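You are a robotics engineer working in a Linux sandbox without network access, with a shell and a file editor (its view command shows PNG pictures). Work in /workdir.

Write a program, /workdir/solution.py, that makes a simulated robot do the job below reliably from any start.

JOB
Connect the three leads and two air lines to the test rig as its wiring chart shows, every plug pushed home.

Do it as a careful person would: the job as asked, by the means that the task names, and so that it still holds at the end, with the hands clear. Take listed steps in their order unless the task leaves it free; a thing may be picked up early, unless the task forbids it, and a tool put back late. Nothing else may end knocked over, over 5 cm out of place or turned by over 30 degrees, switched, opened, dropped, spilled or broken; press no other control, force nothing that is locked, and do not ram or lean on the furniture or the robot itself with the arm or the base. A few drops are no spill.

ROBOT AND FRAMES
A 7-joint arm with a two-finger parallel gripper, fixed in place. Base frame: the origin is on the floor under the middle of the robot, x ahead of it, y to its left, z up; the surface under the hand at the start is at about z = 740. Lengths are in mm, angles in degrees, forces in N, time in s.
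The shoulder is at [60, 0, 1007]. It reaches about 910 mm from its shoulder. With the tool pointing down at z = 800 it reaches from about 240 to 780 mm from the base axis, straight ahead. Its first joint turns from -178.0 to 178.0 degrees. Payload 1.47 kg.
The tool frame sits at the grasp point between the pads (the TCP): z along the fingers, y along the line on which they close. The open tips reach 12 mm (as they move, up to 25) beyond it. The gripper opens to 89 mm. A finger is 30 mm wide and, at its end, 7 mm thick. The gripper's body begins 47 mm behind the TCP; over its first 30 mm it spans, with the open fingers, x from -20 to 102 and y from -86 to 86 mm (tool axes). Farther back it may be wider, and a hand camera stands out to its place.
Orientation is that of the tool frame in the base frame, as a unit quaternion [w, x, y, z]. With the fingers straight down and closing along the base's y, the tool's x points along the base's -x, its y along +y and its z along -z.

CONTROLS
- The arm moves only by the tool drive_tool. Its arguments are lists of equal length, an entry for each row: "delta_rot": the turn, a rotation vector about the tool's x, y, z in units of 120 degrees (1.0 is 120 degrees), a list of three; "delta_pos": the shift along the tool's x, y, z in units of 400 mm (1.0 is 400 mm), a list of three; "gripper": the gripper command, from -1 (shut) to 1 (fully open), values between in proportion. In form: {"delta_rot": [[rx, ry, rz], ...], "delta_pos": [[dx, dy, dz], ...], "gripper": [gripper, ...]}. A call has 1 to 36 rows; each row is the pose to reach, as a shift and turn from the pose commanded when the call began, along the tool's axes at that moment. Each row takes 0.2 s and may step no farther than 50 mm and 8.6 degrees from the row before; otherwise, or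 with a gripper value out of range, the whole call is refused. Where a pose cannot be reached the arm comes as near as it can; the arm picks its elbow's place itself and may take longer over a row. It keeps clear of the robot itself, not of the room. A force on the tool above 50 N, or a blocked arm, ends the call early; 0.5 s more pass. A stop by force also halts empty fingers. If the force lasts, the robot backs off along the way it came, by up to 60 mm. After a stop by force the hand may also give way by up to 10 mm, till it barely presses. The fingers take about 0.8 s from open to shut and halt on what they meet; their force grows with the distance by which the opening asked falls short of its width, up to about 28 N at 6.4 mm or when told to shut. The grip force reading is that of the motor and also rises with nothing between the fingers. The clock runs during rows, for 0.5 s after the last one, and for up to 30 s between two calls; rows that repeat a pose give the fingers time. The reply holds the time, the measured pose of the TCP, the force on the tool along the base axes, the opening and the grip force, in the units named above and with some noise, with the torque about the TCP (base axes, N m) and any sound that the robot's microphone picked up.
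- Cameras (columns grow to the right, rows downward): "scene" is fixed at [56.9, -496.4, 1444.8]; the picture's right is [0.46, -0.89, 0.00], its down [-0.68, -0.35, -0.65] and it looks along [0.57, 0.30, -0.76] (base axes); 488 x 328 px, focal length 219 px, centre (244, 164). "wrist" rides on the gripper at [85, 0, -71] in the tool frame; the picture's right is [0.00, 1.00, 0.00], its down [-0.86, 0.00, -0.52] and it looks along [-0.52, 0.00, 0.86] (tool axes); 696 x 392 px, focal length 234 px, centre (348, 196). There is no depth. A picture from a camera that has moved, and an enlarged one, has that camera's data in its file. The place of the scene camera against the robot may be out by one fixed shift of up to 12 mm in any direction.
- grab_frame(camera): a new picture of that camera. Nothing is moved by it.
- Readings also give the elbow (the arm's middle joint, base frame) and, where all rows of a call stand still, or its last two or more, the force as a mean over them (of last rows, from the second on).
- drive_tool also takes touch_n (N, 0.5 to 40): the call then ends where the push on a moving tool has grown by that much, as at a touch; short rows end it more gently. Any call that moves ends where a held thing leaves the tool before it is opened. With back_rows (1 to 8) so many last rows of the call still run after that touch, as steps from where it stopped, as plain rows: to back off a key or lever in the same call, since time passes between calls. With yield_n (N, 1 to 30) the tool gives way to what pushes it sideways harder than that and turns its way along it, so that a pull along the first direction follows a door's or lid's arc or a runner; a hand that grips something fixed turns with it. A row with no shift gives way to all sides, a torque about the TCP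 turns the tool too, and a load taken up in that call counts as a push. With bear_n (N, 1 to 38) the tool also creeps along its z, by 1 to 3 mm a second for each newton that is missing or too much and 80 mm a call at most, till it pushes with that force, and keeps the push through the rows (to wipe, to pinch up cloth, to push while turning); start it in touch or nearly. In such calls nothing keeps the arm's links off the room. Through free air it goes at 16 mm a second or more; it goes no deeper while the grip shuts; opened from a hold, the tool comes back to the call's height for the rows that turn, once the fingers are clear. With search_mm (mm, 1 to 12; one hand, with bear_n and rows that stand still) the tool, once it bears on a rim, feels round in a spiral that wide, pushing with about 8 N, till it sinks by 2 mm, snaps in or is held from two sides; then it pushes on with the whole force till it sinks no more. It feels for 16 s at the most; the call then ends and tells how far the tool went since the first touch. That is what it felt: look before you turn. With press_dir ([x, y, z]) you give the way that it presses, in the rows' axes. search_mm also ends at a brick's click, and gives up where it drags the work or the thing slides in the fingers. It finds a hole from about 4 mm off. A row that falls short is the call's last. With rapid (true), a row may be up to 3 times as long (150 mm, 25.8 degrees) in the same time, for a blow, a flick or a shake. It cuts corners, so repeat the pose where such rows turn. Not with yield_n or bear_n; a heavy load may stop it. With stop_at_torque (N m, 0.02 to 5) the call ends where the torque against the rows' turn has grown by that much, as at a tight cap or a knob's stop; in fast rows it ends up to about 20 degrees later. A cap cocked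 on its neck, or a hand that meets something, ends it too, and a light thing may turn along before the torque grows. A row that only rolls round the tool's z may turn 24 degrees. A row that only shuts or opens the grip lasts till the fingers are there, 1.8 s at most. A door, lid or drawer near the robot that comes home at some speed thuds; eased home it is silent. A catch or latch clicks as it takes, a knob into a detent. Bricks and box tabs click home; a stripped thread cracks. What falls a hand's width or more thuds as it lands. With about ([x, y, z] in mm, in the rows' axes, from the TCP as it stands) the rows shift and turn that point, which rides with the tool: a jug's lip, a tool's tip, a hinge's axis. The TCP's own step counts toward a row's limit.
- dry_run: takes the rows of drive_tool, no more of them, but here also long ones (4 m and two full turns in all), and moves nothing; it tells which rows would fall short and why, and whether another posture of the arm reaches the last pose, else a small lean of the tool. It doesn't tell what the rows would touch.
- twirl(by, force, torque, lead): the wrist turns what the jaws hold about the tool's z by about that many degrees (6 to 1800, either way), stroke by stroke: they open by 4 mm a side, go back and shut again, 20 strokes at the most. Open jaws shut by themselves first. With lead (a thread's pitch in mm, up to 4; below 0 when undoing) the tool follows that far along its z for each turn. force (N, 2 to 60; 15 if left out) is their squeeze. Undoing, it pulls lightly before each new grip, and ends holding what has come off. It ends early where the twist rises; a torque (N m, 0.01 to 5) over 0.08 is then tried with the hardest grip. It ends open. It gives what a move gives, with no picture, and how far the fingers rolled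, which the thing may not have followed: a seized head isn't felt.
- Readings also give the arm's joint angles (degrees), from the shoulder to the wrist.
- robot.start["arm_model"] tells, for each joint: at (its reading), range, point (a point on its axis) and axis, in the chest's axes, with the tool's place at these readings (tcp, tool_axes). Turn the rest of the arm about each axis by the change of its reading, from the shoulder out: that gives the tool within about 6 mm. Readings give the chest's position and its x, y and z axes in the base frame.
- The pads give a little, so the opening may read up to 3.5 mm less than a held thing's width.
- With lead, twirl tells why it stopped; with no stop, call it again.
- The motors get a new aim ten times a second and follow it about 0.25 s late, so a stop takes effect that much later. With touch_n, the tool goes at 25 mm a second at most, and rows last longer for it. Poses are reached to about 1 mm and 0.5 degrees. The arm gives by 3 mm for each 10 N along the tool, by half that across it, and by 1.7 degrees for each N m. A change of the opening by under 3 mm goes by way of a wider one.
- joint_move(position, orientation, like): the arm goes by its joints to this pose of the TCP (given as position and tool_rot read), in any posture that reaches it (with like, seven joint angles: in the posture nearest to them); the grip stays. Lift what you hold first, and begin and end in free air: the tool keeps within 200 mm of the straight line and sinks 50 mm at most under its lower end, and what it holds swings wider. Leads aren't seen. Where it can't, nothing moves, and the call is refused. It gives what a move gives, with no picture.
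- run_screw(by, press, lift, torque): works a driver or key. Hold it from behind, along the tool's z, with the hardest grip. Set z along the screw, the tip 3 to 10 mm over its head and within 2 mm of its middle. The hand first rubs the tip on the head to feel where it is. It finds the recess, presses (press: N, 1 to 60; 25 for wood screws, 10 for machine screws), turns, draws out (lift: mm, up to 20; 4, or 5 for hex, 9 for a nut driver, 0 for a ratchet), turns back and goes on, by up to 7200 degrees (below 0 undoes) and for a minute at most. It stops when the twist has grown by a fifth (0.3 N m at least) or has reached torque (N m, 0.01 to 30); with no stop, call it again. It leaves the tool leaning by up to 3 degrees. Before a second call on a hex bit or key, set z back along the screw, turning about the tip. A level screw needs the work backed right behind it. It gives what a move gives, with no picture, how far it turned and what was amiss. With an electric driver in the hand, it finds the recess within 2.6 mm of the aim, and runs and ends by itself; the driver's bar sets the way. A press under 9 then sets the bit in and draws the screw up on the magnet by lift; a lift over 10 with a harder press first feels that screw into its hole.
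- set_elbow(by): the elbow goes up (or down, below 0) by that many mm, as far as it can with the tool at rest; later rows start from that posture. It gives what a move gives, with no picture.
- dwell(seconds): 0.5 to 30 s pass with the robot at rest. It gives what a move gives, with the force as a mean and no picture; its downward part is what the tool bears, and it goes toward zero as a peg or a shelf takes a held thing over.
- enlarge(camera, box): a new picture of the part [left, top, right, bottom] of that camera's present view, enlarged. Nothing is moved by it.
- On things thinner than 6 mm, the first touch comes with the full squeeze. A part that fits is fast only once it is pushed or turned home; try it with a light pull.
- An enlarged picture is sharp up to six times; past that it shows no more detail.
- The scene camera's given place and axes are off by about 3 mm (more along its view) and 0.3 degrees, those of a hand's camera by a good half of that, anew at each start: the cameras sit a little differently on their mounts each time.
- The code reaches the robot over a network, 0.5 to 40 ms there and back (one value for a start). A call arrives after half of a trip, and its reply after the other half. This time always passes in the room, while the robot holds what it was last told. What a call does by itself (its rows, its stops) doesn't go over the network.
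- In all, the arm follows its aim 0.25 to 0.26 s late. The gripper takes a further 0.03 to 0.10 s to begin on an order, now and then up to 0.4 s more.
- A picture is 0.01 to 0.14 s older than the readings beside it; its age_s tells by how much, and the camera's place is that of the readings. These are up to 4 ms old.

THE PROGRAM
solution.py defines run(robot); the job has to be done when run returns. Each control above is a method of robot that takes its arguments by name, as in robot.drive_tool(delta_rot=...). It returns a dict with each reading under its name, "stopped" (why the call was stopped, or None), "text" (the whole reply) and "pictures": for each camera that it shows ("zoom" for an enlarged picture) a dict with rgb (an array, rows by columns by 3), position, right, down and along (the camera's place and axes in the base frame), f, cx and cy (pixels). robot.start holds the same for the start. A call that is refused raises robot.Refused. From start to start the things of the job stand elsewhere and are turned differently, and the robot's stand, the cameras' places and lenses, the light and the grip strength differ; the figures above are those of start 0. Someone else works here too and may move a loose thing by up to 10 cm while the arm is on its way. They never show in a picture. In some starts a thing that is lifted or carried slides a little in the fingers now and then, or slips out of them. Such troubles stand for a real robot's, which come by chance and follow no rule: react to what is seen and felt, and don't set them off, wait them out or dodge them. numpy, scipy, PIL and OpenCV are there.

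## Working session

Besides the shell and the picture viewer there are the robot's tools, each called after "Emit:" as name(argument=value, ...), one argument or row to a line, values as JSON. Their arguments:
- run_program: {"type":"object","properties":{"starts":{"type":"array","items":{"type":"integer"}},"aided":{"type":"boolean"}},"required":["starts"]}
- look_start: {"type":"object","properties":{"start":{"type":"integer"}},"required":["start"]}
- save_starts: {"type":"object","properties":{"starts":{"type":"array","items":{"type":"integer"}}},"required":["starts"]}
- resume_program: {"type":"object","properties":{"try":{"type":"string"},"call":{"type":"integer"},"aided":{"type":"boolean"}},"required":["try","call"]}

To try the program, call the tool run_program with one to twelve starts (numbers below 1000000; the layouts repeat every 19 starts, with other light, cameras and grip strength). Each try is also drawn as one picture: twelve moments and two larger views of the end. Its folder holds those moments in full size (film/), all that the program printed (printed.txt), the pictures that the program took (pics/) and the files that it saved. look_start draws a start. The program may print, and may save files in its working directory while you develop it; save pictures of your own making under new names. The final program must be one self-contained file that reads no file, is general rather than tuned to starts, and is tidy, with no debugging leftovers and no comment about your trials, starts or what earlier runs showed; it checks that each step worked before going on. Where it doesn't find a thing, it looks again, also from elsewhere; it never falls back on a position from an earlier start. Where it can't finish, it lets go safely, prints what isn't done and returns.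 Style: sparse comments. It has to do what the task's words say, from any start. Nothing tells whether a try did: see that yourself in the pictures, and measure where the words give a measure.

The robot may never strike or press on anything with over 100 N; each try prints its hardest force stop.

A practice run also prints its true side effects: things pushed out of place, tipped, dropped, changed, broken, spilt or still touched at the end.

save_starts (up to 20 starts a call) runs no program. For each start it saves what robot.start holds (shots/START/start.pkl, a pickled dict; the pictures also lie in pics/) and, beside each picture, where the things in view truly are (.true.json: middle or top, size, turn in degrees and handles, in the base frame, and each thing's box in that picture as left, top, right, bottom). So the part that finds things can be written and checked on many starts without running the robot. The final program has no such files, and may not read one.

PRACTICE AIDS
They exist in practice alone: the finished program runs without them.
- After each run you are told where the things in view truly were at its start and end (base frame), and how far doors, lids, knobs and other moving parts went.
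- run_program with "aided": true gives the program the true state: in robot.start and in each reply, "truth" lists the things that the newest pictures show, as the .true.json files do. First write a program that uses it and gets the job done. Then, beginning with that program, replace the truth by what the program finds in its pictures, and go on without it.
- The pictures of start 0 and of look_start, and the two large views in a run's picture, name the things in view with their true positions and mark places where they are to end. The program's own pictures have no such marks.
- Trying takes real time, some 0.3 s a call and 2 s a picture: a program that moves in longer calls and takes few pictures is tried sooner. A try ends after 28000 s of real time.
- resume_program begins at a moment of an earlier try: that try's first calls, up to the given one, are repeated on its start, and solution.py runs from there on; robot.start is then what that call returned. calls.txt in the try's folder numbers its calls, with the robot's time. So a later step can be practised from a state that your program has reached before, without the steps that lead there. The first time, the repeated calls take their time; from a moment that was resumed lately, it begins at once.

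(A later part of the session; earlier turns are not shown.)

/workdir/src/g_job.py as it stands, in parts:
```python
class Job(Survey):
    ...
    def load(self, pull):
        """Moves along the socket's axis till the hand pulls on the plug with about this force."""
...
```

View /workdir/v/ends018.png

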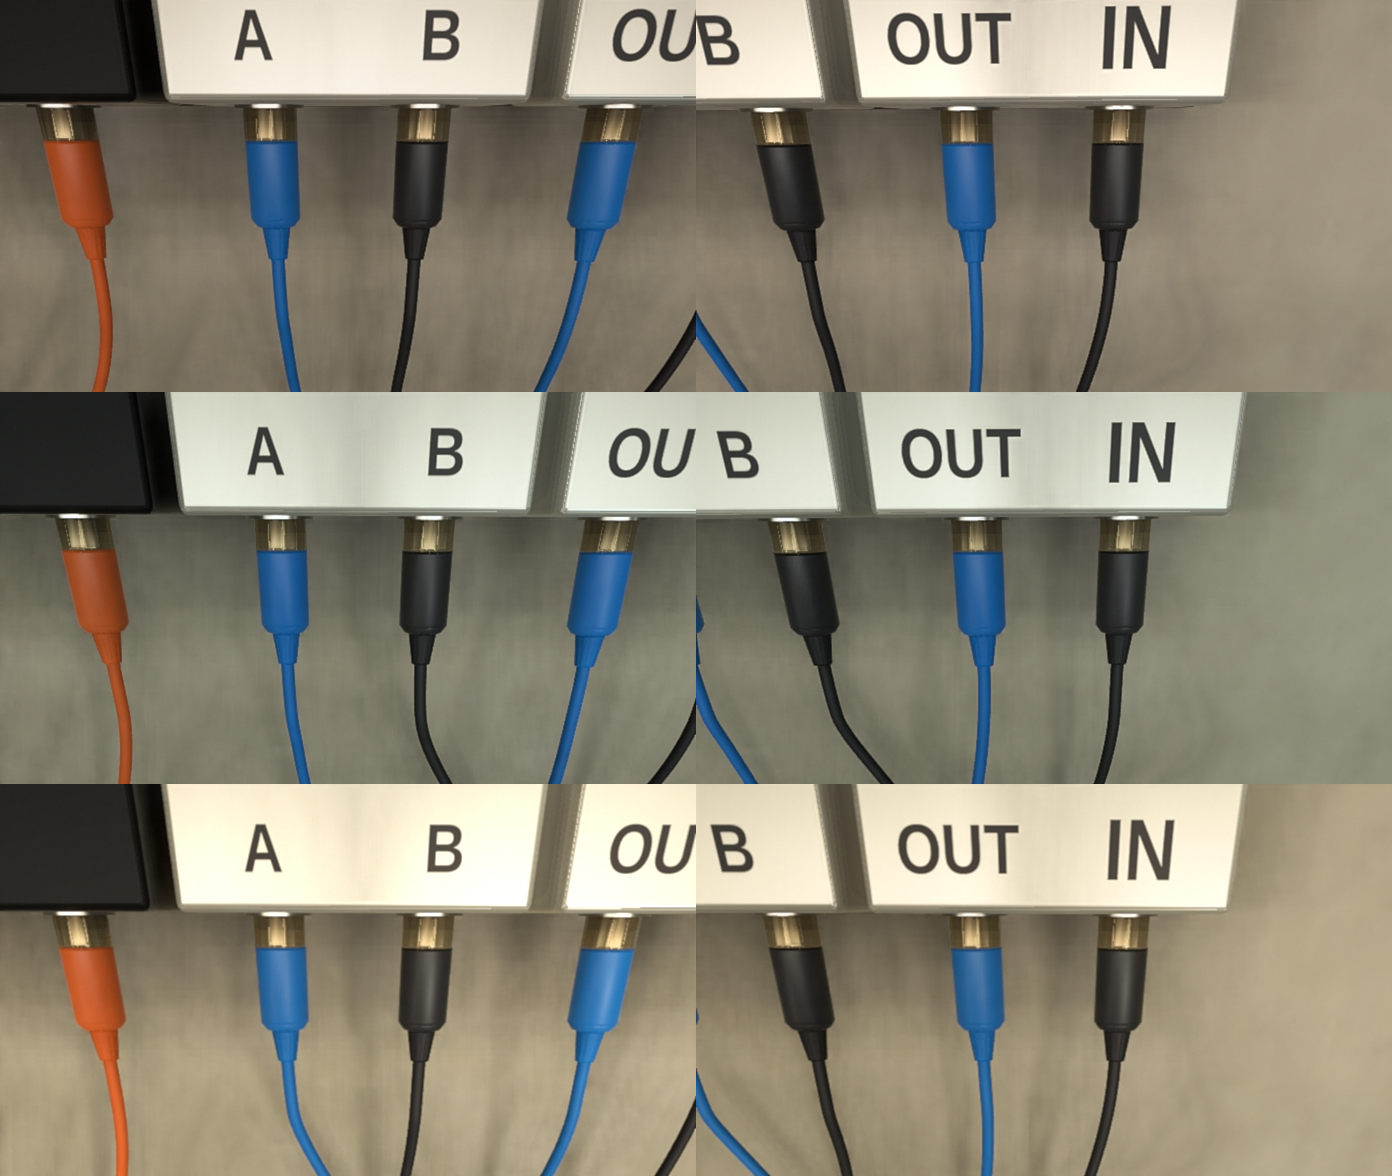

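Emit:
run_program(
  starts=[1012,1013,1014,1015,1016,1017,1018,54321,77777,123456,654321,999983],
)

```text
start 1012: the program ran to its end; ended at 931 s after 567 calls; force stops 0; side effects: none; picture: runs/019_start1012/film.png
truly, at the start (base frame, mm): green lead middle [433.0, 348.0, 745.0]; green plug middle [380.0, 258.0, 747.0], turned 165.0 degrees; green plug middle [433.0, 244.0, 747.0], turned 168.0 degrees; yellow lead middle [480.0, 328.0, 743.0]; yellow plug middle [491.0, 225.0, 747.0], turned -158.0 degrees; yellow plug middle [542.0, 245.0, 747.0], turned -158.0 degrees; orange lead middle [641.0, 398.0, 743.0]; orange plug middle [606.0, 300.0, 747.0], turned 176.0 degrees; orange plug middle [661.0, 296.0, 747.0], turned 176.0 degrees; black air line middle [419.0, -470.0, 743.0]; black plug middle [456.0, -375.0, 747.0], turned -37.0 degrees; black plug middle [500.0, -408.0, 747.0], turned -37.0 degrees; blue air line middle [672.0, -428.0, 743.0]; blue plug middle [634.0, -333.0, 747.0], turned 6.0 degrees; blue plug middle [689.0, -328.0, 747.0], turned 6.0 degrees; wiring chart middle [827.0, 63.0, 873.0], turned -102.0 degrees
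truly, at the end (base frame, mm): green lead middle [402.0, 39.0, 757.0]; green plug middle [496.0, -31.0, 776.0], turned -90.0 degrees; green plug middle [496.0, 102.0, 776.0], turned -90.0 degrees; yellow lead middle [407.0, 90.0, 764.0]; yellow plug middle [496.0, 161.0, 776.0], turned 89.0 degrees; yellow plug middle [496.0, 9.0, 776.0], turned -90.0 degrees; orange lead middle [405.0, -22.0, 767.0]; orange plug middle [496.0, 49.0, 776.0], turned -90.0 degrees; orange plug middle [496.0, -82.0, 776.0], turned 90.0 degrees; black air line middle [405.0, -229.0, 766.0]; black plug middle [494.0, -264.0, 776.0], turned 91.0 degrees; black plug middle [494.0, -175.0, 776.0], turned -90.0 degrees; blue air line middle [399.0, -177.0, 761.0]; blue plug middle [494.0, -135.0, 776.0], turned -90.0 degrees; blue plug middle [494.0, -224.0, 776.0], turned -90.0 degrees
All ten plugs are home.

start 1013: the program ran to its end; ended at 809 s after 521 calls; force stops 0; side effects: none; picture: runs/019_start1013/film.png
truly, at the start (base frame, mm): green lead middle [297.0, 135.0, 743.0]; green plug middle [303.0, 31.0, 747.0], turned -161.0 degrees; green plug middle [355.0, 48.0, 747.0], turned -161.0 degrees; yellow lead middle [393.0, 237.0, 743.0]; yellow plug middle [399.0, 133.0, 747.0], turned -161.0 degrees; yellow plug middle [451.0, 150.0, 747.0], turned -161.0 degrees; orange lead middle [624.0, 160.0, 743.0]; orange plug middle [656.0, 62.0, 747.0], turned -146.0 degrees; black air line middle [369.0, -406.0, 743.0]; black plug middle [308.0, -325.0, 747.0], turned 21.0 degrees; black plug middle [360.0, -305.0, 747.0], turned 21.0 degrees; blue air line middle [482.0, -531.0, 743.0]; blue plug middle [483.0, -429.0, 747.0], turned -16.0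 degrees; blue plug middle [536.0, -444.0, 747.0], turned -16.0 degrees; wiring chart middle [782.0, -240.0, 873.0], turned -88.0 degrees
truly, at the end (base frame, mm): green lead middle [352.0, -58.0, 758.0]; green plug middle [446.0, -131.0, 776.0], turned -90.0 degrees; green plug middle [446.0, 2.0, 776.0], turned -90.0 degrees; yellow lead middle [354.0, -16.0, 760.0]; yellow plug middle [446.0, -91.0, 776.0], turned -90.0 degrees; yellow plug middle [446.0, 61.0, 776.0], turned -90.0 degrees; orange lead middle [352.0, -113.0, 759.0]; orange plug middle [446.0, -182.0, 776.0], turned -90.0 degrees; orange plug middle [446.0, -51.0, 776.0], turned -90.0 degrees; black air line middle [350.0, -313.0, 758.0]; black plug middle [443.0, -275.0, 776.0], turned -90.0 degrees; black plug middle [444.0, -364.0, 776.0], turned -90.0 degrees; blue air line middle [349.0, -285.0, 766.0]; blue plug middle [444.0, -324.0, 776.0], turned 90.0 degrees; blue plug middle [444.0, -235.0, 776.0], turned -90.0 degrees
All ten plugs are home.

start 1014: the program ran to its end; ended at 831 s after 522 calls; force stops 0; side effects: none; picture: runs/019_start1014/film.png
truly, at the start (base frame, mm): green lead middle [371.0, 324.0, 743.0]; green plug middle [326.0, 230.0, 747.0], turned 170.0 degrees; green plug middle [380.0, 221.0, 747.0], turned 170.0 degrees; yellow lead middle [400.0, 230.0, 743.0]; yellow plug middle [359.0, 130.0, 747.0], turned -164.0 degrees; yellow plug middle [412.0, 146.0, 747.0], turned -164.0 degrees; orange lead middle [615.0, 291.0, 743.0]; orange plug middle [575.0, 196.0, 747.0], turned 173.0 degrees; orange plug middle [630.0, 188.0, 747.0], turned 173.0 degrees; black air line middle [359.0, -323.0, 743.0]; black plug middle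 [329.0, -226.0, 747.0], turned 1.0 degrees; black plug middle [384.0, -225.0, 747.0], turned 1.0 degrees; blue air line middle [459.0, -454.0, 743.0]; blue plug middle [415.0, -362.0, 747.0], turned 10.0 degrees; blue plug middle [470.0, -353.0, 747.0], turned 10.0 degrees
truly, at the end (base frame, mm): green lead middle [352.0, 40.0, 759.0]; green plug middle [446.0, -31.0, 776.0], turned -90.0 degrees; green plug middle [446.0, 102.0, 776.0], turned -90.0 degrees; yellow lead middle [362.0, 89.0, 756.0]; yellow plug middle [446.0, 161.0, 776.0], turned -90.0 degrees; yellow plug middle [446.0, 9.0, 776.0], turned 90.0 degrees; orange lead middle [352.0, -13.0, 758.0]; orange plug middle [446.0, -82.0, 776.0], turned -90.0 degrees; orange plug middle [446.0, 49.0, 776.0], turned -90.0 degrees; black air line middle [350.0, -213.0, 757.0]; black plug middle [444.0, -175.0, 776.0], turned -90.0 degrees; black plug middle [444.0, -264.0, 776.0], turned -90.0 degrees; blue air line middle [349.0, -176.0, 758.0]; blue plug middle [444.0, -135.0, 776.0], turned -90.0 degrees; blue plug middle [444.0, -224.0, 776.0], turned -90.0 degrees
All ten plugs are home.

start 1015: the program ran to its end; ended at 902 s after 550 calls; force stops 0; side effects: none; picture: runs/019_start1015/film.png
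truly, at the start (base frame, mm): green lead middle [310.0, 304.0, 743.0]; green plug middle [347.0, 206.0, 747.0], turned -144.0 degrees; green plug middle [391.0, 239.0, 747.0], turned -144.0 degrees; yellow lead middle [588.0, 229.0, 743.0]; yellow plug middle [578.0, 165.0, 747.0], turned 148.0 degrees; yellow plug middle [624.0, 137.0, 747.0], turned 148.0 degrees; orange lead middle [623.0, 378.0, 743.0]; orange plug middle [582.0, 283.0, 747.0], turned 172.0 degrees; orange plug middle [636.0, 276.0, 747.0], turned 172.0 degrees; black air line middle [443.0, -340.0, 743.0]; black plug middle [368.0, -274.0, 747.0], turned 36.0 degrees; black plug middle [413.0, -242.0, 747.0], turned 36.0 degrees; blue air line middle [530.0, -438.0, 743.0]; blue plug middle [495.0, -342.0, 747.0], turned 5.0 degrees; blue plug middle [550.0, -338.0, 747.0], turned 5.0 degrees
truly, at the end (base frame, mm): green lead middle [352.0, 36.0, 757.0]; green plug middle [446.0, -31.0, 776.0], turned -90.0 degrees; green plug middle [446.0, 102.0, 776.0], turned -90.0 degrees; yellow lead middle [360.0, 87.0, 756.0]; yellow plug middle [446.0, 161.0, 776.0], turned 90.0 degrees; yellow plug middle [446.0, 9.0, 776.0], turned -90.0 degrees; orange lead middle [351.0, -15.0, 759.0]; orange plug middle [446.0, -82.0, 776.0], turned -90.0 degrees; orange plug middle [446.0, 49.0, 776.0], turned -90.0 degrees; black air line middle [351.0, -211.0, 759.0]; black plug middle [444.0, -175.0, 776.0], turned -90.0 degrees; black plug middle [444.0, -264.0, 776.0], turned -90.0 degrees; blue air line middle [351.0, -185.0, 767.0]; blue plug middle [444.0, -224.0, 777.0], turned 89.0 degrees; blue plug middle [444.0, -135.0, 776.0], turned -90.0 degrees
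All ten plugs are home.

start 1016: the program ran to its end; ended at 844 s after 535 calls; force stops 0; side effects: none; picture: runs/019_start1016/film.png
truly, at the start (base frame, mm): green lead middle [492.0, 374.0, 743.0]; green plug middle [451.0, 279.0, 747.0], turned 172.0 degrees; green plug middle [505.0, 271.0, 747.0], turned 172.0 degrees; yellow lead middle [547.0, 223.0, 747.0]; yellow plug middle [495.0, 146.0, 747.0], turned 146.0 degrees; yellow plug middle [539.0, 116.0, 747.0], turned 147.0 degrees; orange lead middle [750.0, 343.0, 743.0]; orange plug middle [685.0, 261.0, 747.0], turned 157.0 degrees; orange plug middle [736.0, 240.0, 747.0], turned 157.0 degrees; black air line middle [416.0, -348.0, 743.0]; black plug middle [395.0, -249.0, 747.0], turned -4.0 degrees; black plug middle [450.0, -253.0, 747.0], turned -4.0 degrees; blue air line middle [514.0, -420.0, 743.0]; blue plug middle [501.0, -319.0, 747.0], turned -8.0 degrees; blue plug middle [555.0, -327.0, 747.0], turned -8.0 degrees; wiring chart middle [822.0, -110.0, 873.0], turned -98.0 degrees
truly, at the end (base frame, mm): green lead middle [453.0, 30.0, 763.0]; green plug middle [546.0, 102.0, 776.0], turned -90.0 degrees; green plug middle [546.0, -31.0, 776.0], turned 90.0 degrees; yellow lead middle [458.0, 69.0, 762.0]; yellow plug middle [546.0, 9.0, 776.0], turned -90.0 degrees; yellow plug middle [546.0, 161.0, 776.0], turned -90.0 degrees; orange lead middle [454.0, -22.0, 766.0]; orange plug middle [546.0, 49.0, 776.0], turned -90.0 degrees; orange plug middle [546.0, -82.0, 776.0], turned 90.0 degrees; black air line middle [449.0, -216.0, 760.0]; black plug middle [543.0, -175.0, 777.0], turned -90.0 degrees; black plug middle [544.0, -264.0, 776.0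], turned -90.0 degrees; blue air line middle [449.0, -174.0, 759.0]; blue plug middle [544.0, -135.0, 776.0], turned -90.0 degrees; blue plug middle [544.0, -224.0, 776.0], turned -90.0 degrees; wiring chart middle [822.0, -110.0, 873.0], turned -98.0 degrees
All ten plugs are home.

start 1017: the program ran to its end; ended at 853 s after 532 calls; force stops 0; side effects: none; picture: runs/019_start1017/film.png
truly, at the start (base frame, mm): green lead middle [362.0, 351.0, 743.0]; green plug middle [307.0, 261.0, 747.0], turned 164.0 degrees; green plug middle [360.0, 246.0, 747.0], turned 164.0 degrees; yellow lead middle [482.0, 381.0, 744.0]; yellow plug middle [410.0, 316.0, 747.0], turned 150.0 degrees; yellow plug middle [456.0, 273.0, 747.0], turned 157.0 degrees; orange lead middle [523.0, 401.0, 744.0]; orange plug middle [555.0, 301.0, 747.0], turned -152.0 degrees; orange plug middle [599.0, 332.0, 747.0], turned -146.0 degrees; black air line middle [339.0, -311.0, 743.0]; black plug middle [285.0, -226.0, 747.0], turned 17.0 degrees; black plug middle [338.0, -210.0, 747.0], turned 17.0 degrees; blue air line middle [658.0, -399.0, 743.0]; blue plug middle [628.0, -301.0, 747.0], turned 1.0 degrees; blue plug middle [683.0, -300.0, 747.0], turned 1.0 degrees
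truly, at the end (base frame, mm): green lead middle [356.0, 84.0, 763.0]; green plug middle [446.0, 152.0, 776.0], turned -90.0 degrees; green plug middle [446.0, 19.0, 776.0], turned 91.0 degrees; yellow lead middle [352.0, 129.0, 771.0]; yellow plug middle [446.0, 59.0, 776.0], turned -90.0 degrees; yellow plug middle [446.0, 211.0, 776.0], turned -90.0 degrees; orange lead middle [350.0, 36.0, 769.0]; orange plug middle [446.0, -32.0, 776.0], turned -90.0 degrees; orange plug middle [446.0, 99.0, 776.0], turned -90.0 degrees; black air line middle [350.0, -175.0, 759.0]; black plug middle [444.0, -214.0, 776.0], turned -90.0 degrees; black plug middle [443.0, -125.0, 776.0], turned -90.0 degrees; blue air line middle [349.0, -136.0, 770.0]; blue plug middle [444.0, -174.0, 776.0], turned 90.0 degrees; blue plug middle [444.0, -85.0, 776.0], turned -90.0 degrees
All ten plugs are home.

start 1018: the program ran to its end; ended at 851 s after 526 calls; force stops 0; side effects: none; picture: runs/019_start1018/film.png
truly, at the start (base frame, mm): green lead middle [337.0, 202.0, 743.0]; green plug middle [332.0, 98.0, 747.0], turned -167.0 degrees; green plug middle [386.0, 110.0, 747.0], turned -167.0 degrees; yellow lead middle [450.0, 265.0, 743.0]; yellow plug middle [441.0, 161.0, 747.0], turned -169.0 degrees; orange lead middle [670.0, 310.0, 743.0]; orange plug middle [655.0, 208.0, 747.0], turned -173.0 degrees; orange plug middle [710.0, 215.0, 747.0], turned -173.0 degrees; black air line middle [384.0, -382.0, 743.0]; black plug middle [362.0, -283.0, 747.0], turned -3.0 degrees; black plug middle [417.0, -286.0, 747.0], turned -3.0 degrees; blue air line middle [451.0, -504.0, 743.0]; blue plug middle [424.0, -407.0, 747.0], turned -1.0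 degrees; blue plug middle [475.0, -405.0, 747.0], turned 2.0 degrees; wiring chart middle [730.0, -129.0, 873.0], turned -108.0 degrees
truly, at the end (base frame, mm): green lead middle [352.0, -15.0, 764.0]; green plug middle [446.0, 52.0, 776.0], turned -90.0 degrees; green plug middle [446.0, -81.0, 776.0], turned 90.0 degrees; yellow lead middle [352.0, 32.0, 772.0]; yellow plug middle [446.0, -41.0, 776.0], turned -90.0 degrees; yellow plug middle [446.0, 111.0, 776.0], turned -90.0 degrees; orange lead middle [354.0, -71.0, 767.0]; orange plug middle [446.0, -1.0, 776.0], turned -90.0 degrees; orange plug middle [446.0, -132.0, 776.0], turned 91.0 degrees; black air line middle [350.0, -262.0, 758.0]; black plug middle [444.0, -225.0, 776.0], turned -90.0 degrees; black plug middle [444.0, -314.0, 776.0], turned -90.0 degrees; blue air line middle [349.0, -228.0, 758.0]; blue plug middle [444.0, -185.0, 776.0], turned -90.0 degrees; blue plug middle [444.0, -274.0, 775.0], turned -90.0 degrees
All ten plugs are home.

start 54321: the program ran to its end; ended at 839 s after 517 calls; force stops 0; side effects: none; picture: runs/019_start54321/film.png
truly, at the start (base frame, mm): green lead middle [329.0, 105.0, 747.0]; green plug middle [350.0, 4.0, 747.0], turned -153.0 degrees; green plug middle [399.0, 29.0, 747.0], turned -153.0 degrees; yellow lead middle [374.0, 238.0, 743.0]; yellow plug middle [327.0, 145.0, 747.0], turned 169.0 degrees; yellow plug middle [381.0, 135.0, 747.0], turned 169.0 degrees; orange lead middle [607.0, 213.0, 743.0]; orange plug middle [583.0, 112.0, 747.0], turned -178.0 degrees; orange plug middle [638.0, 114.0, 747.0], turned -178.0 degrees; black air line middle [338.0, -529.0, 743.0]; black plug middle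 [359.0, -430.0, 747.0], turned -28.0 degrees; black plug middle [408.0, -455.0, 747.0], turned -28.0 degrees; blue air line middle [550.0, -509.0, 743.0]; blue plug middle [469.0, -447.0, 747.0], turned 37.0 degrees; blue plug middle [513.0, -414.0, 747.0], turned 37.0 degrees; wiring chart middle [762.0, -219.0, 873.0], turned -108.0 degrees
truly, at the end (base frame, mm): green lead middle [359.0, -65.0, 769.0]; green plug middle [446.0, 2.0, 776.0], turned -90.0 degrees; green plug middle [446.0, -131.0, 776.0], turned 91.0 degrees; yellow lead middle [354.0, -23.0, 762.0]; yellow plug middle [446.0, -91.0, 776.0], turned -90.0 degrees; yellow plug middle [446.0, 61.0, 776.0], turned -90.0 degrees; orange lead middle [352.0, -112.0, 759.0]; orange plug middle [446.0, -182.0, 776.0], turned -89.0 degrees; orange plug middle [446.0, -51.0, 776.0], turned -90.0 degrees; black air line middle [350.0, -312.0, 758.0]; black plug middle [444.0, -275.0, 776.0], turned -90.0 degrees; black plug middle [444.0, -364.0, 776.0], turned -90.0 degrees; blue air line middle [349.0, -277.0, 758.0]; blue plug middle [444.0, -235.0, 776.0], turned -90.0 degrees; blue plug middle [444.0, -324.0, 776.0], turned -90.0 degrees
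All ten plugs are home.

start 77777: the program ran to its end; ended at 852 s after 518 calls; force stops 0; side effects: none; picture: runs/019_start77777/film.png
truly, at the start (base frame, mm): green lead middle [362.0, 351.0, 743.0]; green plug middle [307.0, 261.0, 747.0], turned 164.0 degrees; green plug middle [360.0, 246.0, 747.0], turned 164.0 degrees; yellow lead middle [482.0, 381.0, 744.0]; yellow plug middle [410.0, 316.0, 747.0], turned 150.0 degrees; yellow plug middle [456.0, 273.0, 747.0], turned 157.0 degrees; orange lead middle [523.0, 401.0, 744.0]; orange plug middle [555.0, 301.0, 747.0], turned -152.0 degrees; orange plug middle [599.0, 332.0, 747.0], turned -146.0 degrees; black air line middle [339.0, -311.0, 743.0]; black plug middle [285.0, -226.0, 747.0], turned 17.0 degrees; black plug middle [338.0, -210.0, 747.0], turned 17.0 degrees; blue air line middle [658.0, -399.0, 743.0]; blue plug middle [628.0, -301.0, 747.0], turned 1.0 degrees; blue plug middle [683.0, -300.0, 747.0], turned 1.0 degrees; wiring chart middle [776.0, 34.0, 873.0], turned -98.0 degrees
truly, at the end (base frame, mm): green lead middle [352.0, 90.0, 757.0]; green plug middle [446.0, 19.0, 776.0], turned -90.0 degrees; green plug middle [446.0, 152.0, 776.0], turned -90.0 degrees; yellow lead middle [354.0, 134.0, 759.0]; yellow plug middle [446.0, 59.0, 776.0], turned -90.0 degrees; yellow plug middle [446.0, 211.0, 776.0], turned -90.0 degrees; orange lead middle [352.0, 37.0, 758.0]; orange plug middle [446.0, -32.0, 776.0], turned -90.0 degrees; orange plug middle [446.0, 99.0, 776.0], turned -90.0 degrees; black air line middle [354.0, -179.0, 766.0]; black plug middle [444.0, -214.0, 776.0], turned 90.0 degrees; black plug middle [444.0, -125.0,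 776.0], turned -90.0 degrees; blue air line middle [349.0, -133.0, 774.0]; blue plug middle [444.0, -174.0, 776.0], turned 90.0 degrees; blue plug middle [444.0, -85.0, 776.0], turned -90.0 degrees
All ten plugs are home.

start 123456: the program ran to its end; ended at 873 s after 532 calls; force stops 0; side effects: none; picture: runs/019_start123456/film.png
truly, at the start (base frame, mm): green lead middle [460.0, 299.0, 744.0]; green plug middle [388.0, 223.0, 747.0], turned 152.0 degrees; green plug middle [438.0, 197.0, 747.0], turned 153.0 degrees; yellow lead middle [516.0, 297.0, 744.0]; yellow plug middle [490.0, 196.0, 747.0], turned -180.0 degrees; yellow plug middle [544.0, 197.0, 747.0], turned -179.0 degrees; orange lead middle [668.0, 340.0, 743.0]; orange plug middle [624.0, 247.0, 747.0], turned 170.0 degrees; orange plug middle [678.0, 237.0, 747.0], turned 170.0 degrees; black air line middle [531.0, -488.0, 743.0]; black plug middle [493.0, -394.0, 747.0], turned 6.0 degrees; black plug middle [548.0, -388.0, 747.0], turned 6.0 degrees; blue air line middle [615.0, -527.0, 743.0]
truly, at the end (base frame, mm): green lead middle [452.0, -10.0, 758.0]; green plug middle [546.0, -81.0, 776.0], turned -90.0 degrees; green plug middle [546.0, 52.0, 776.0], turned -90.0 degrees; yellow lead middle [454.0, 33.0, 757.0]; yellow plug middle [546.0, -41.0, 776.0], turned -90.0 degrees; yellow plug middle [546.0, 111.0, 776.0], turned -90.0 degrees; orange lead middle [452.0, -62.0, 759.0]; orange plug middle [546.0, -132.0, 776.0], turned -90.0 degrees; orange plug middle [546.0, -1.0, 776.0], turned -90.0 degrees; black air line middle [450.0, -264.0, 759.0]; black plug middle [544.0, -225.0, 776.0], turned -90.0 degrees; black plug middle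 [544.0, -314.0, 776.0], turned -90.0 degrees; blue air line middle [459.0, -258.0, 762.0]; blue plug middle [544.0, -185.0, 776.0], turned -90.0 degrees; blue plug middle [544.0, -274.0, 776.0], turned -90.0 degrees
All ten plugs are home.

start 654321: the program ran to its end; ended at 819 s after 514 calls; force stops 0; side effects: none; picture: runs/019_start654321/film.png
truly, at the start (base frame, mm): green lead middle [373.0, 284.0, 743.0]; green plug middle [332.0, 188.0, 747.0], turned 172.0 degrees; green plug middle [387.0, 180.0, 747.0], turned 172.0 degrees; yellow lead middle [477.0, 337.0, 743.0]; yellow plug middle [428.0, 246.0, 747.0], turned 167.0 degrees; yellow plug middle [482.0, 233.0, 747.0], turned 167.0 degrees; orange lead middle [644.0, 306.0, 743.0]; orange plug middle [584.0, 221.0, 747.0], turned 161.0 degrees; orange plug middle [636.0, 203.0, 747.0], turned 161.0 degrees; black air line middle [351.0, -386.0, 743.0]; black plug middle [292.0, -304.0, 747.0], turned 20.0 degrees; black plug middle [343.0, -285.0, 747.0], turned 20.0 degrees; blue air line middle [410.0, -455.0, 745.0]; blue plug middle [389.0, -355.0, 747.0], turned -4.0 degrees; blue plug middle [445.0, -359.0, 747.0], turned -4.0 degrees; wiring chart middle [770.0, -210.0, 873.0], turned -76.0 degrees
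truly, at the end (base frame, mm): green lead middle [352.0, -8.0, 759.0]; green plug middle [446.0, -81.0, 776.0], turned -90.0 degrees; green plug middle [446.0, 52.0, 776.0], turned -90.0 degrees; yellow lead middle [354.0, 33.0, 760.0]; yellow plug middle [446.0, -41.0, 776.0], turned -90.0 degrees; yellow plug middle [446.0, 111.0, 776.0], turned -90.0 degrees; orange lead middle [355.0, -72.0, 766.0]; orange plug middle [446.0, -1.0, 776.0], turned -90.0 degrees; orange plug middle [446.0, -132.0, 776.0], turned 92.0 degrees; black air line middle [349.0, -267.0, 760.0]; black plug middle [443.0, -225.0, 777.0], turned -89.0 degrees; black plug middle [444.0, -314.0, 776.0], turned -90.0 degrees; blue air line middle [349.0, -224.0, 758.0]; blue plug middle [444.0, -185.0, 776.0], turned -89.0 degrees; blue plug middle [444.0, -274.0, 776.0], turned -89.0 degrees
All ten plugs are home.

start 999983: the program ran to its end; ended at 879 s after 535 calls; force stops 0; side effects: none; picture: runs/019_start999983/film.png
truly, at the start (base frame, mm): green lead middle [460.0, 299.0, 744.0]; green plug middle [388.0, 223.0, 747.0], turned 152.0 degrees; green plug middle [438.0, 197.0, 747.0], turned 153.0 degrees; yellow lead middle [516.0, 297.0, 744.0]; yellow plug middle [490.0, 196.0, 747.0], turned -180.0 degrees; yellow plug middle [544.0, 197.0, 747.0], turned -179.0 degrees; orange lead middle [668.0, 340.0, 743.0]; orange plug middle [624.0, 246.0, 747.0], turned 170.0 degrees; orange plug middle [678.0, 237.0, 747.0], turned 170.0 degrees; black air line middle [531.0, -488.0, 743.0]; black plug middle [493.0, -394.0, 747.0], turned 6.0 degrees; black plug middle [548.0, -388.0, 747.0], turned 6.0 degrees; blue air line middle [614.0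, -527.0, 743.0]; blue plug middle [633.0, -427.0, 747.0], turned -26.0 degrees; blue plug middle [683.0, -451.0, 747.0], turned -26.0 degrees
truly, at the end (base frame, mm): green lead middle [452.0, -10.0, 759.0]; green plug middle [546.0, -81.0, 776.0], turned -90.0 degrees; green plug middle [546.0, 52.0, 776.0], turned -90.0 degrees; yellow lead middle [454.0, 32.0, 757.0]; yellow plug middle [546.0, -41.0, 776.0], turned -90.0 degrees; yellow plug middle [546.0, 111.0, 776.0], turned -90.0 degrees; orange lead middle [455.0, -72.0, 766.0]; orange plug middle [546.0, -1.0, 776.0], turned -90.0 degrees; orange plug middle [546.0, -132.0, 776.0], turned 90.0 degrees; black air line middle [450.0, -263.0, 758.0]; black plug middle [544.0, -225.0, 776.0], turned -90.0 degrees; black plug middle [544.0, -314.0, 776.0], turned -90.0 degrees; blue air line middle [449.0, -227.0, 758.0]; blue plug middle [544.0, -185.0, 776.0], turned -90.0 degrees; blue plug middle [544.0, -274.0, 776.0], turned -90.0 degrees
All ten plugs are home.
```

```bash
cd /workdir; python - <<'E'
import glob,cv2,numpy as np
rows=[]
for s in (1012,1013,1014,1015,1016,1017,1018,54321,77777,123456,654321,999983):
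    fs=sorted(glob.glob(f'runs/019_start{s}/pics/*_zoom.png'))[-4:]
    r=np.hstack([cv2.resize(cv2.imread(f)[20:230],None,fx=.55,fy=.55,interpolation=cv2.INTER_AREA) for f in fs])
    cv2.putText(r,str(s),(4,108),0,.55,(255,255,255),2)
    rows.append(r)
cv2.imwrite('v/ends019.png',np.vstack(rows))
fs=sorted(glob.glob('runs/018_start1001/pics/*_zoom.png'))
ims=[]
for f in fs[7:]:
    im=cv2.resize(cv2.imread(f),(200,113),interpolation=cv2.INTER_AREA); cv2.putText(im,f.split('/')[-1][:3],(2,14),0,.5,(0,0,255),2); ims.append(im)
while len(ims)%8: ims.append(ims[0]*0)
cv2.imwrite('v/s1001.png',np.vstack([np.hstack(ims[i:i+8]) for i in range(0,len(ims),8)]))
E
cmp solution.py runs/019_start999983/solution.py && echo same
```

```text
same
```

View /workdir/v/ends019.png

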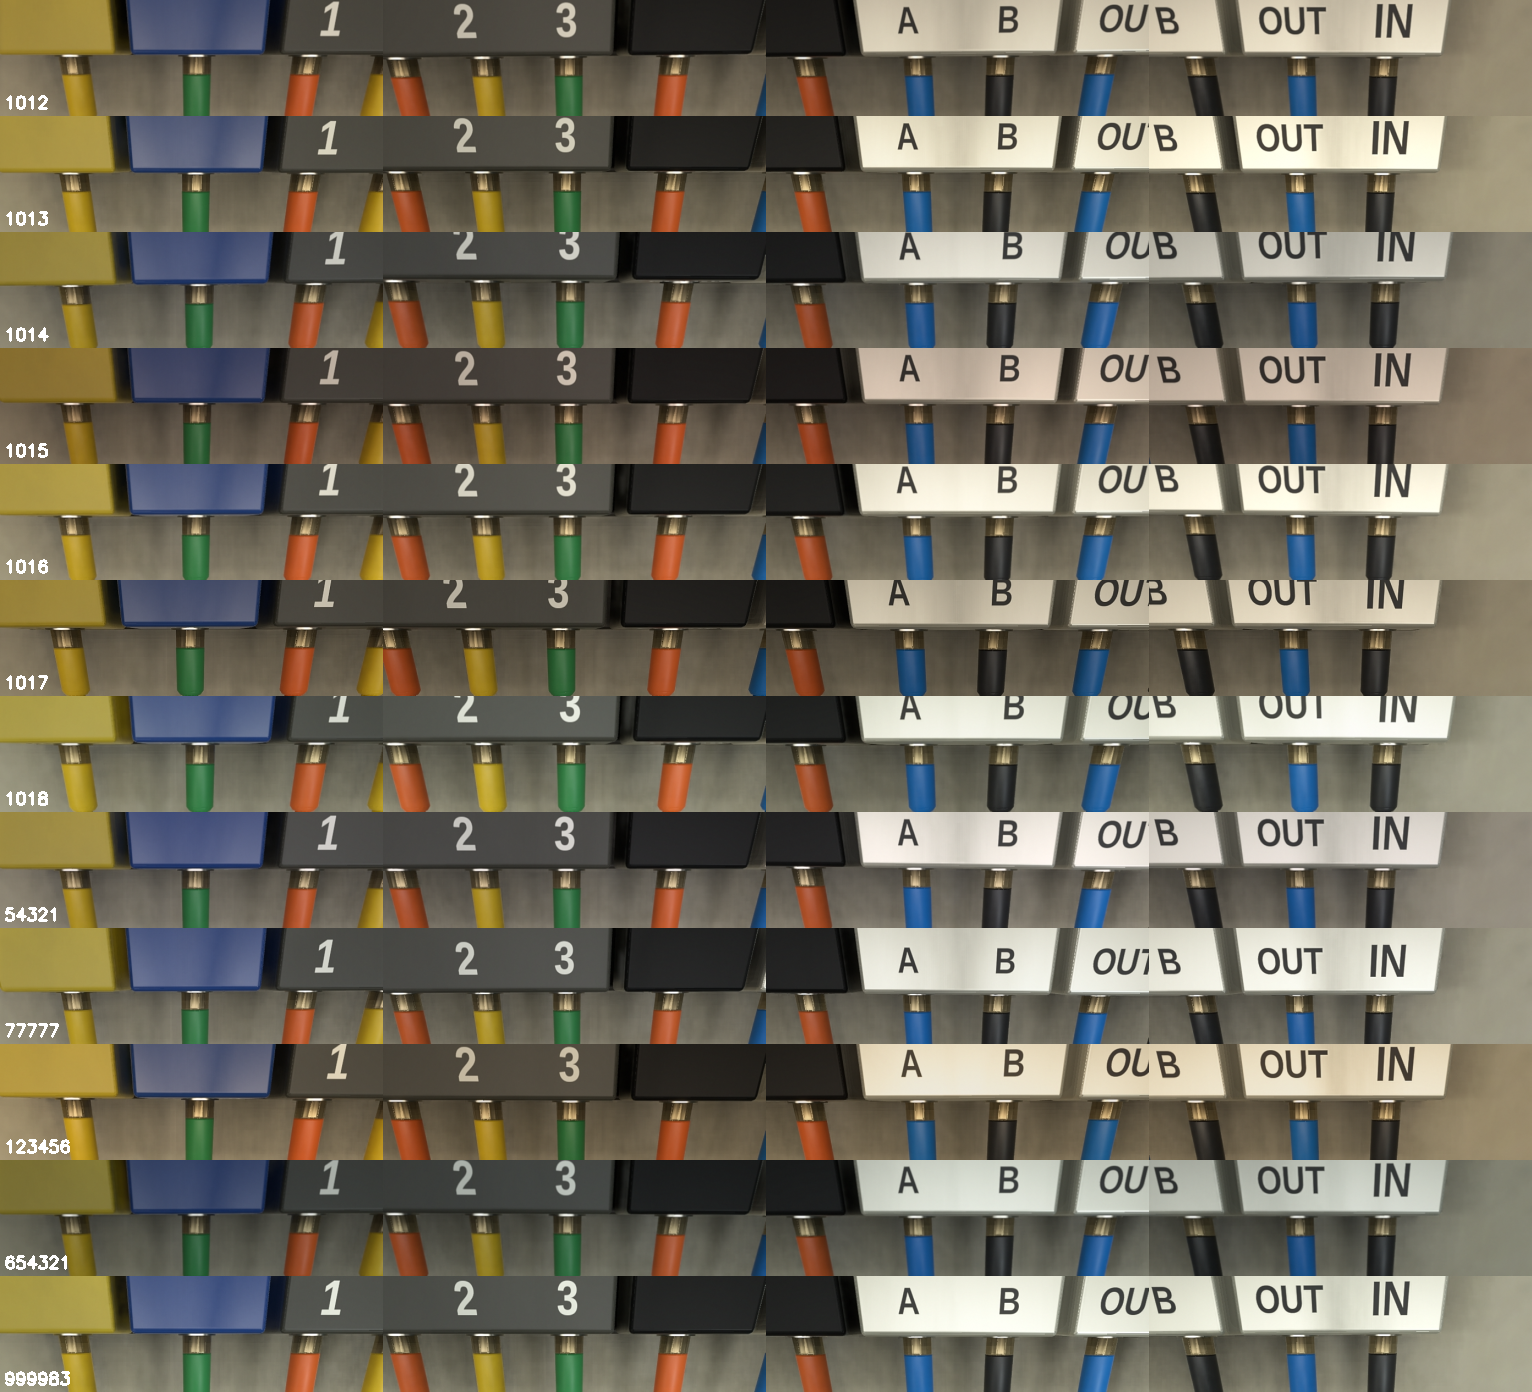

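View /workdir/v/s1001.png

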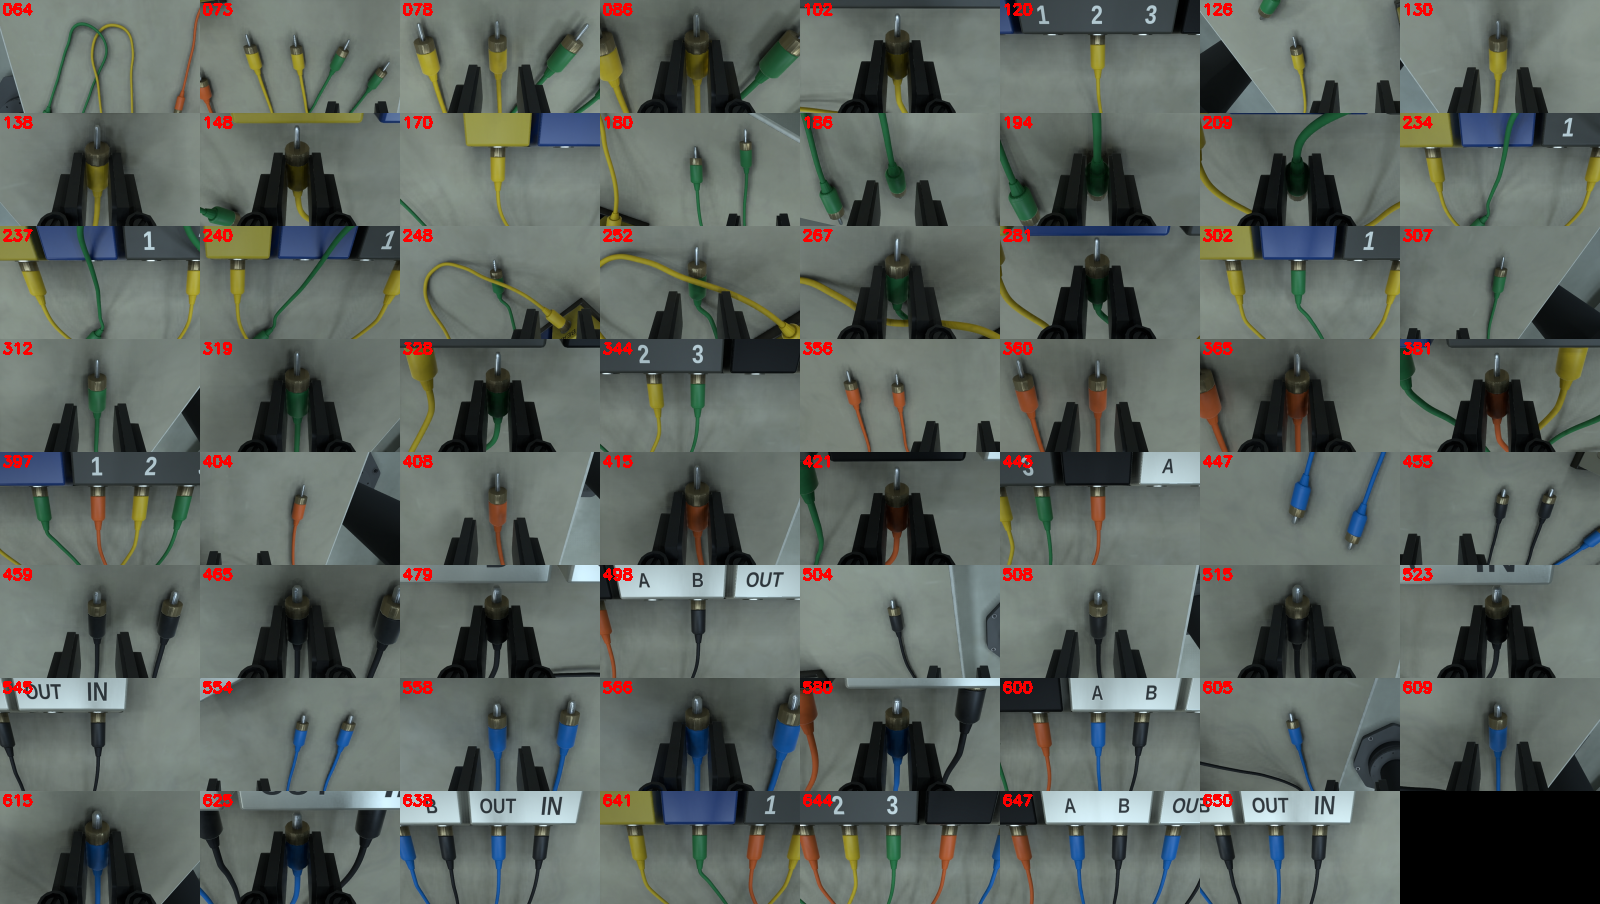

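```bash
cd /workdir && ls runs/018_start1001/pics | grep png | awk -F_ '$1>=172 && $1<=255' | tr '\n' ' '; python - <<'E'
import glob,cv2,numpy as np,json
d='runs/018_start1001/pics/'
fs=[f for f in sorted(glob.glob(d+'*.png')) if 172<=int(f.split('/')[-1][:3])<=250 and 'scene' not in f]
ims=[]
for f in fs:
    im=cv2.resize(cv2.imread(f),(522,294),interpolation=cv2.INTER_AREA); im=np.clip(im*1.5,0,255).astype(np.uint8); cv2.putText(im,f.split('/')[-1][:-4],(2,18),0,.6,(0,0,255),2); ims.append(im)
    j=json.load(open(f[:-4]+'.json')); print(f[-14:],np.round(j['position'],1),np.round(j['along'],2))
while len(ims)%3: ims.append(ims[0]*0)
cv2.imwrite('v/s1001.png',np.vstack([np.hstack(ims[i:i+3]) for i in range(0,len(ims),3)]))
E
sed -n 165,225p runs/018_start1001/calls.txt | tr '\n' ';'
```

```text
172_wrist.png 174_wrist.png 177_wrist.png 180_zoom.png 186_zoom.png 194_zoom.png 209_zoom.png 234_zoom.png 237_zoom.png 240_zoom.png 242_wrist.png 244_wrist.png 248_zoom.png 252_zoom.png /172_wrist.png [ 566.5  330.4 1125.6] [ 0.01 -0.51 -0.86]
/174_wrist.png [ 528.2  -17.4 1127.1] [-0.52 -0.   -0.86]
/177_wrist.png [ 527.7  223.8 1124.2] [-0.52 -0.   -0.86]
s/180_zoom.png [326.6 204.3 947.9] [ 0.46  0.24 -0.86]
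s/186_zoom.png [517.9 206.1 868.5] [-0.49 -0.17 -0.86]
s/194_zoom.png [517.7 204.2 841.9] [-0.49 -0.16 -0.86]
s/209_zoom.png [585.9  52.1 874.5] [-0.45 -0.   -0.89]
s/234_zoom.png [556.9  50.4 956. ] [-0.52  0.   -0.86]
s/237_zoom.png [557.4  -9.5 954.2] [-0.52  0.   -0.86]
s/240_zoom.png [556.  111.1 956.3] [-0.52 -0.   -0.86]
/242_wrist.png [ 528.6  -17.3 1124.1] [-0.52  0.   -0.85]
/244_wrist.png [ 525.4   51.5 1125.5] [-0.51  0.   -0.86]
s/248_zoom.png [438.9 214.2 948.3] [ 0.37 -0.36 -0.85]
165 305.3 s drive_tool;166 309.4 s drive_tool;167 311.4 s dwell;168 313.2 s drive_tool;169 316.5 s drive_tool;170 318.0 s drive_tool;171 320.7 s drive_tool;172 321.4 s drive_tool;173 322.1 s drive_tool;174 322.9 s drive_tool;175 324.0 s dwell;176 324.0 s enlarge;177 325.0 s drive_tool;178 326.9 s drive_tool;179 329.1 s drive_tool;180 334.4 s drive_tool;181 335.5 s dwell;182 336.4 s drive_tool;183 337.6 s dwell;184 338.3 s drive_tool;185 339.4 s dwell;186 340.1 s drive_tool;187 341.2 s dwell;188 342.0 s drive_tool;189 343.1 s dwell;190 344.6 s drive_tool;191 347.5 s drive_tool;192 350.5 s drive_tool;193 354.7 s drive_tool;194 356.0 s drive_tool;195 356.8 s drive_tool;196 361.4 s drive_tool;197 362.1 s drive_tool;198 363.2 s dwell;199 363.2 s enlarge;200 364.5 s drive_tool;201 365.6 s dwell;202 365.7 s enlarge;203 367.5 s drive_tool;204 368.6 s dwell;205 368.6 s enlarge;206 371.1 s drive_tool;207 371.1 s grab_frame;208 372.3 s drive_tool;209 372.3 s grab_frame;210 379.4 s drive_tool;211 380.5 s dwell;212 380.5 s enlarge;213 382.1 s drive_tool;214 385.5 s drive_tool;215 386.6 s dwell;216 386.7 s enlarge;217 388.7 s drive_tool;218 389.6 s drive_tool;219 391.8 s drive_tool;220 393.5 s drive_tool;221 394.2 s drive_tool;222 394.9 s drive_tool;223 395.7 s drive_tool;224 397.9 s drive_tool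;225 398.6 s drive_tool;
```

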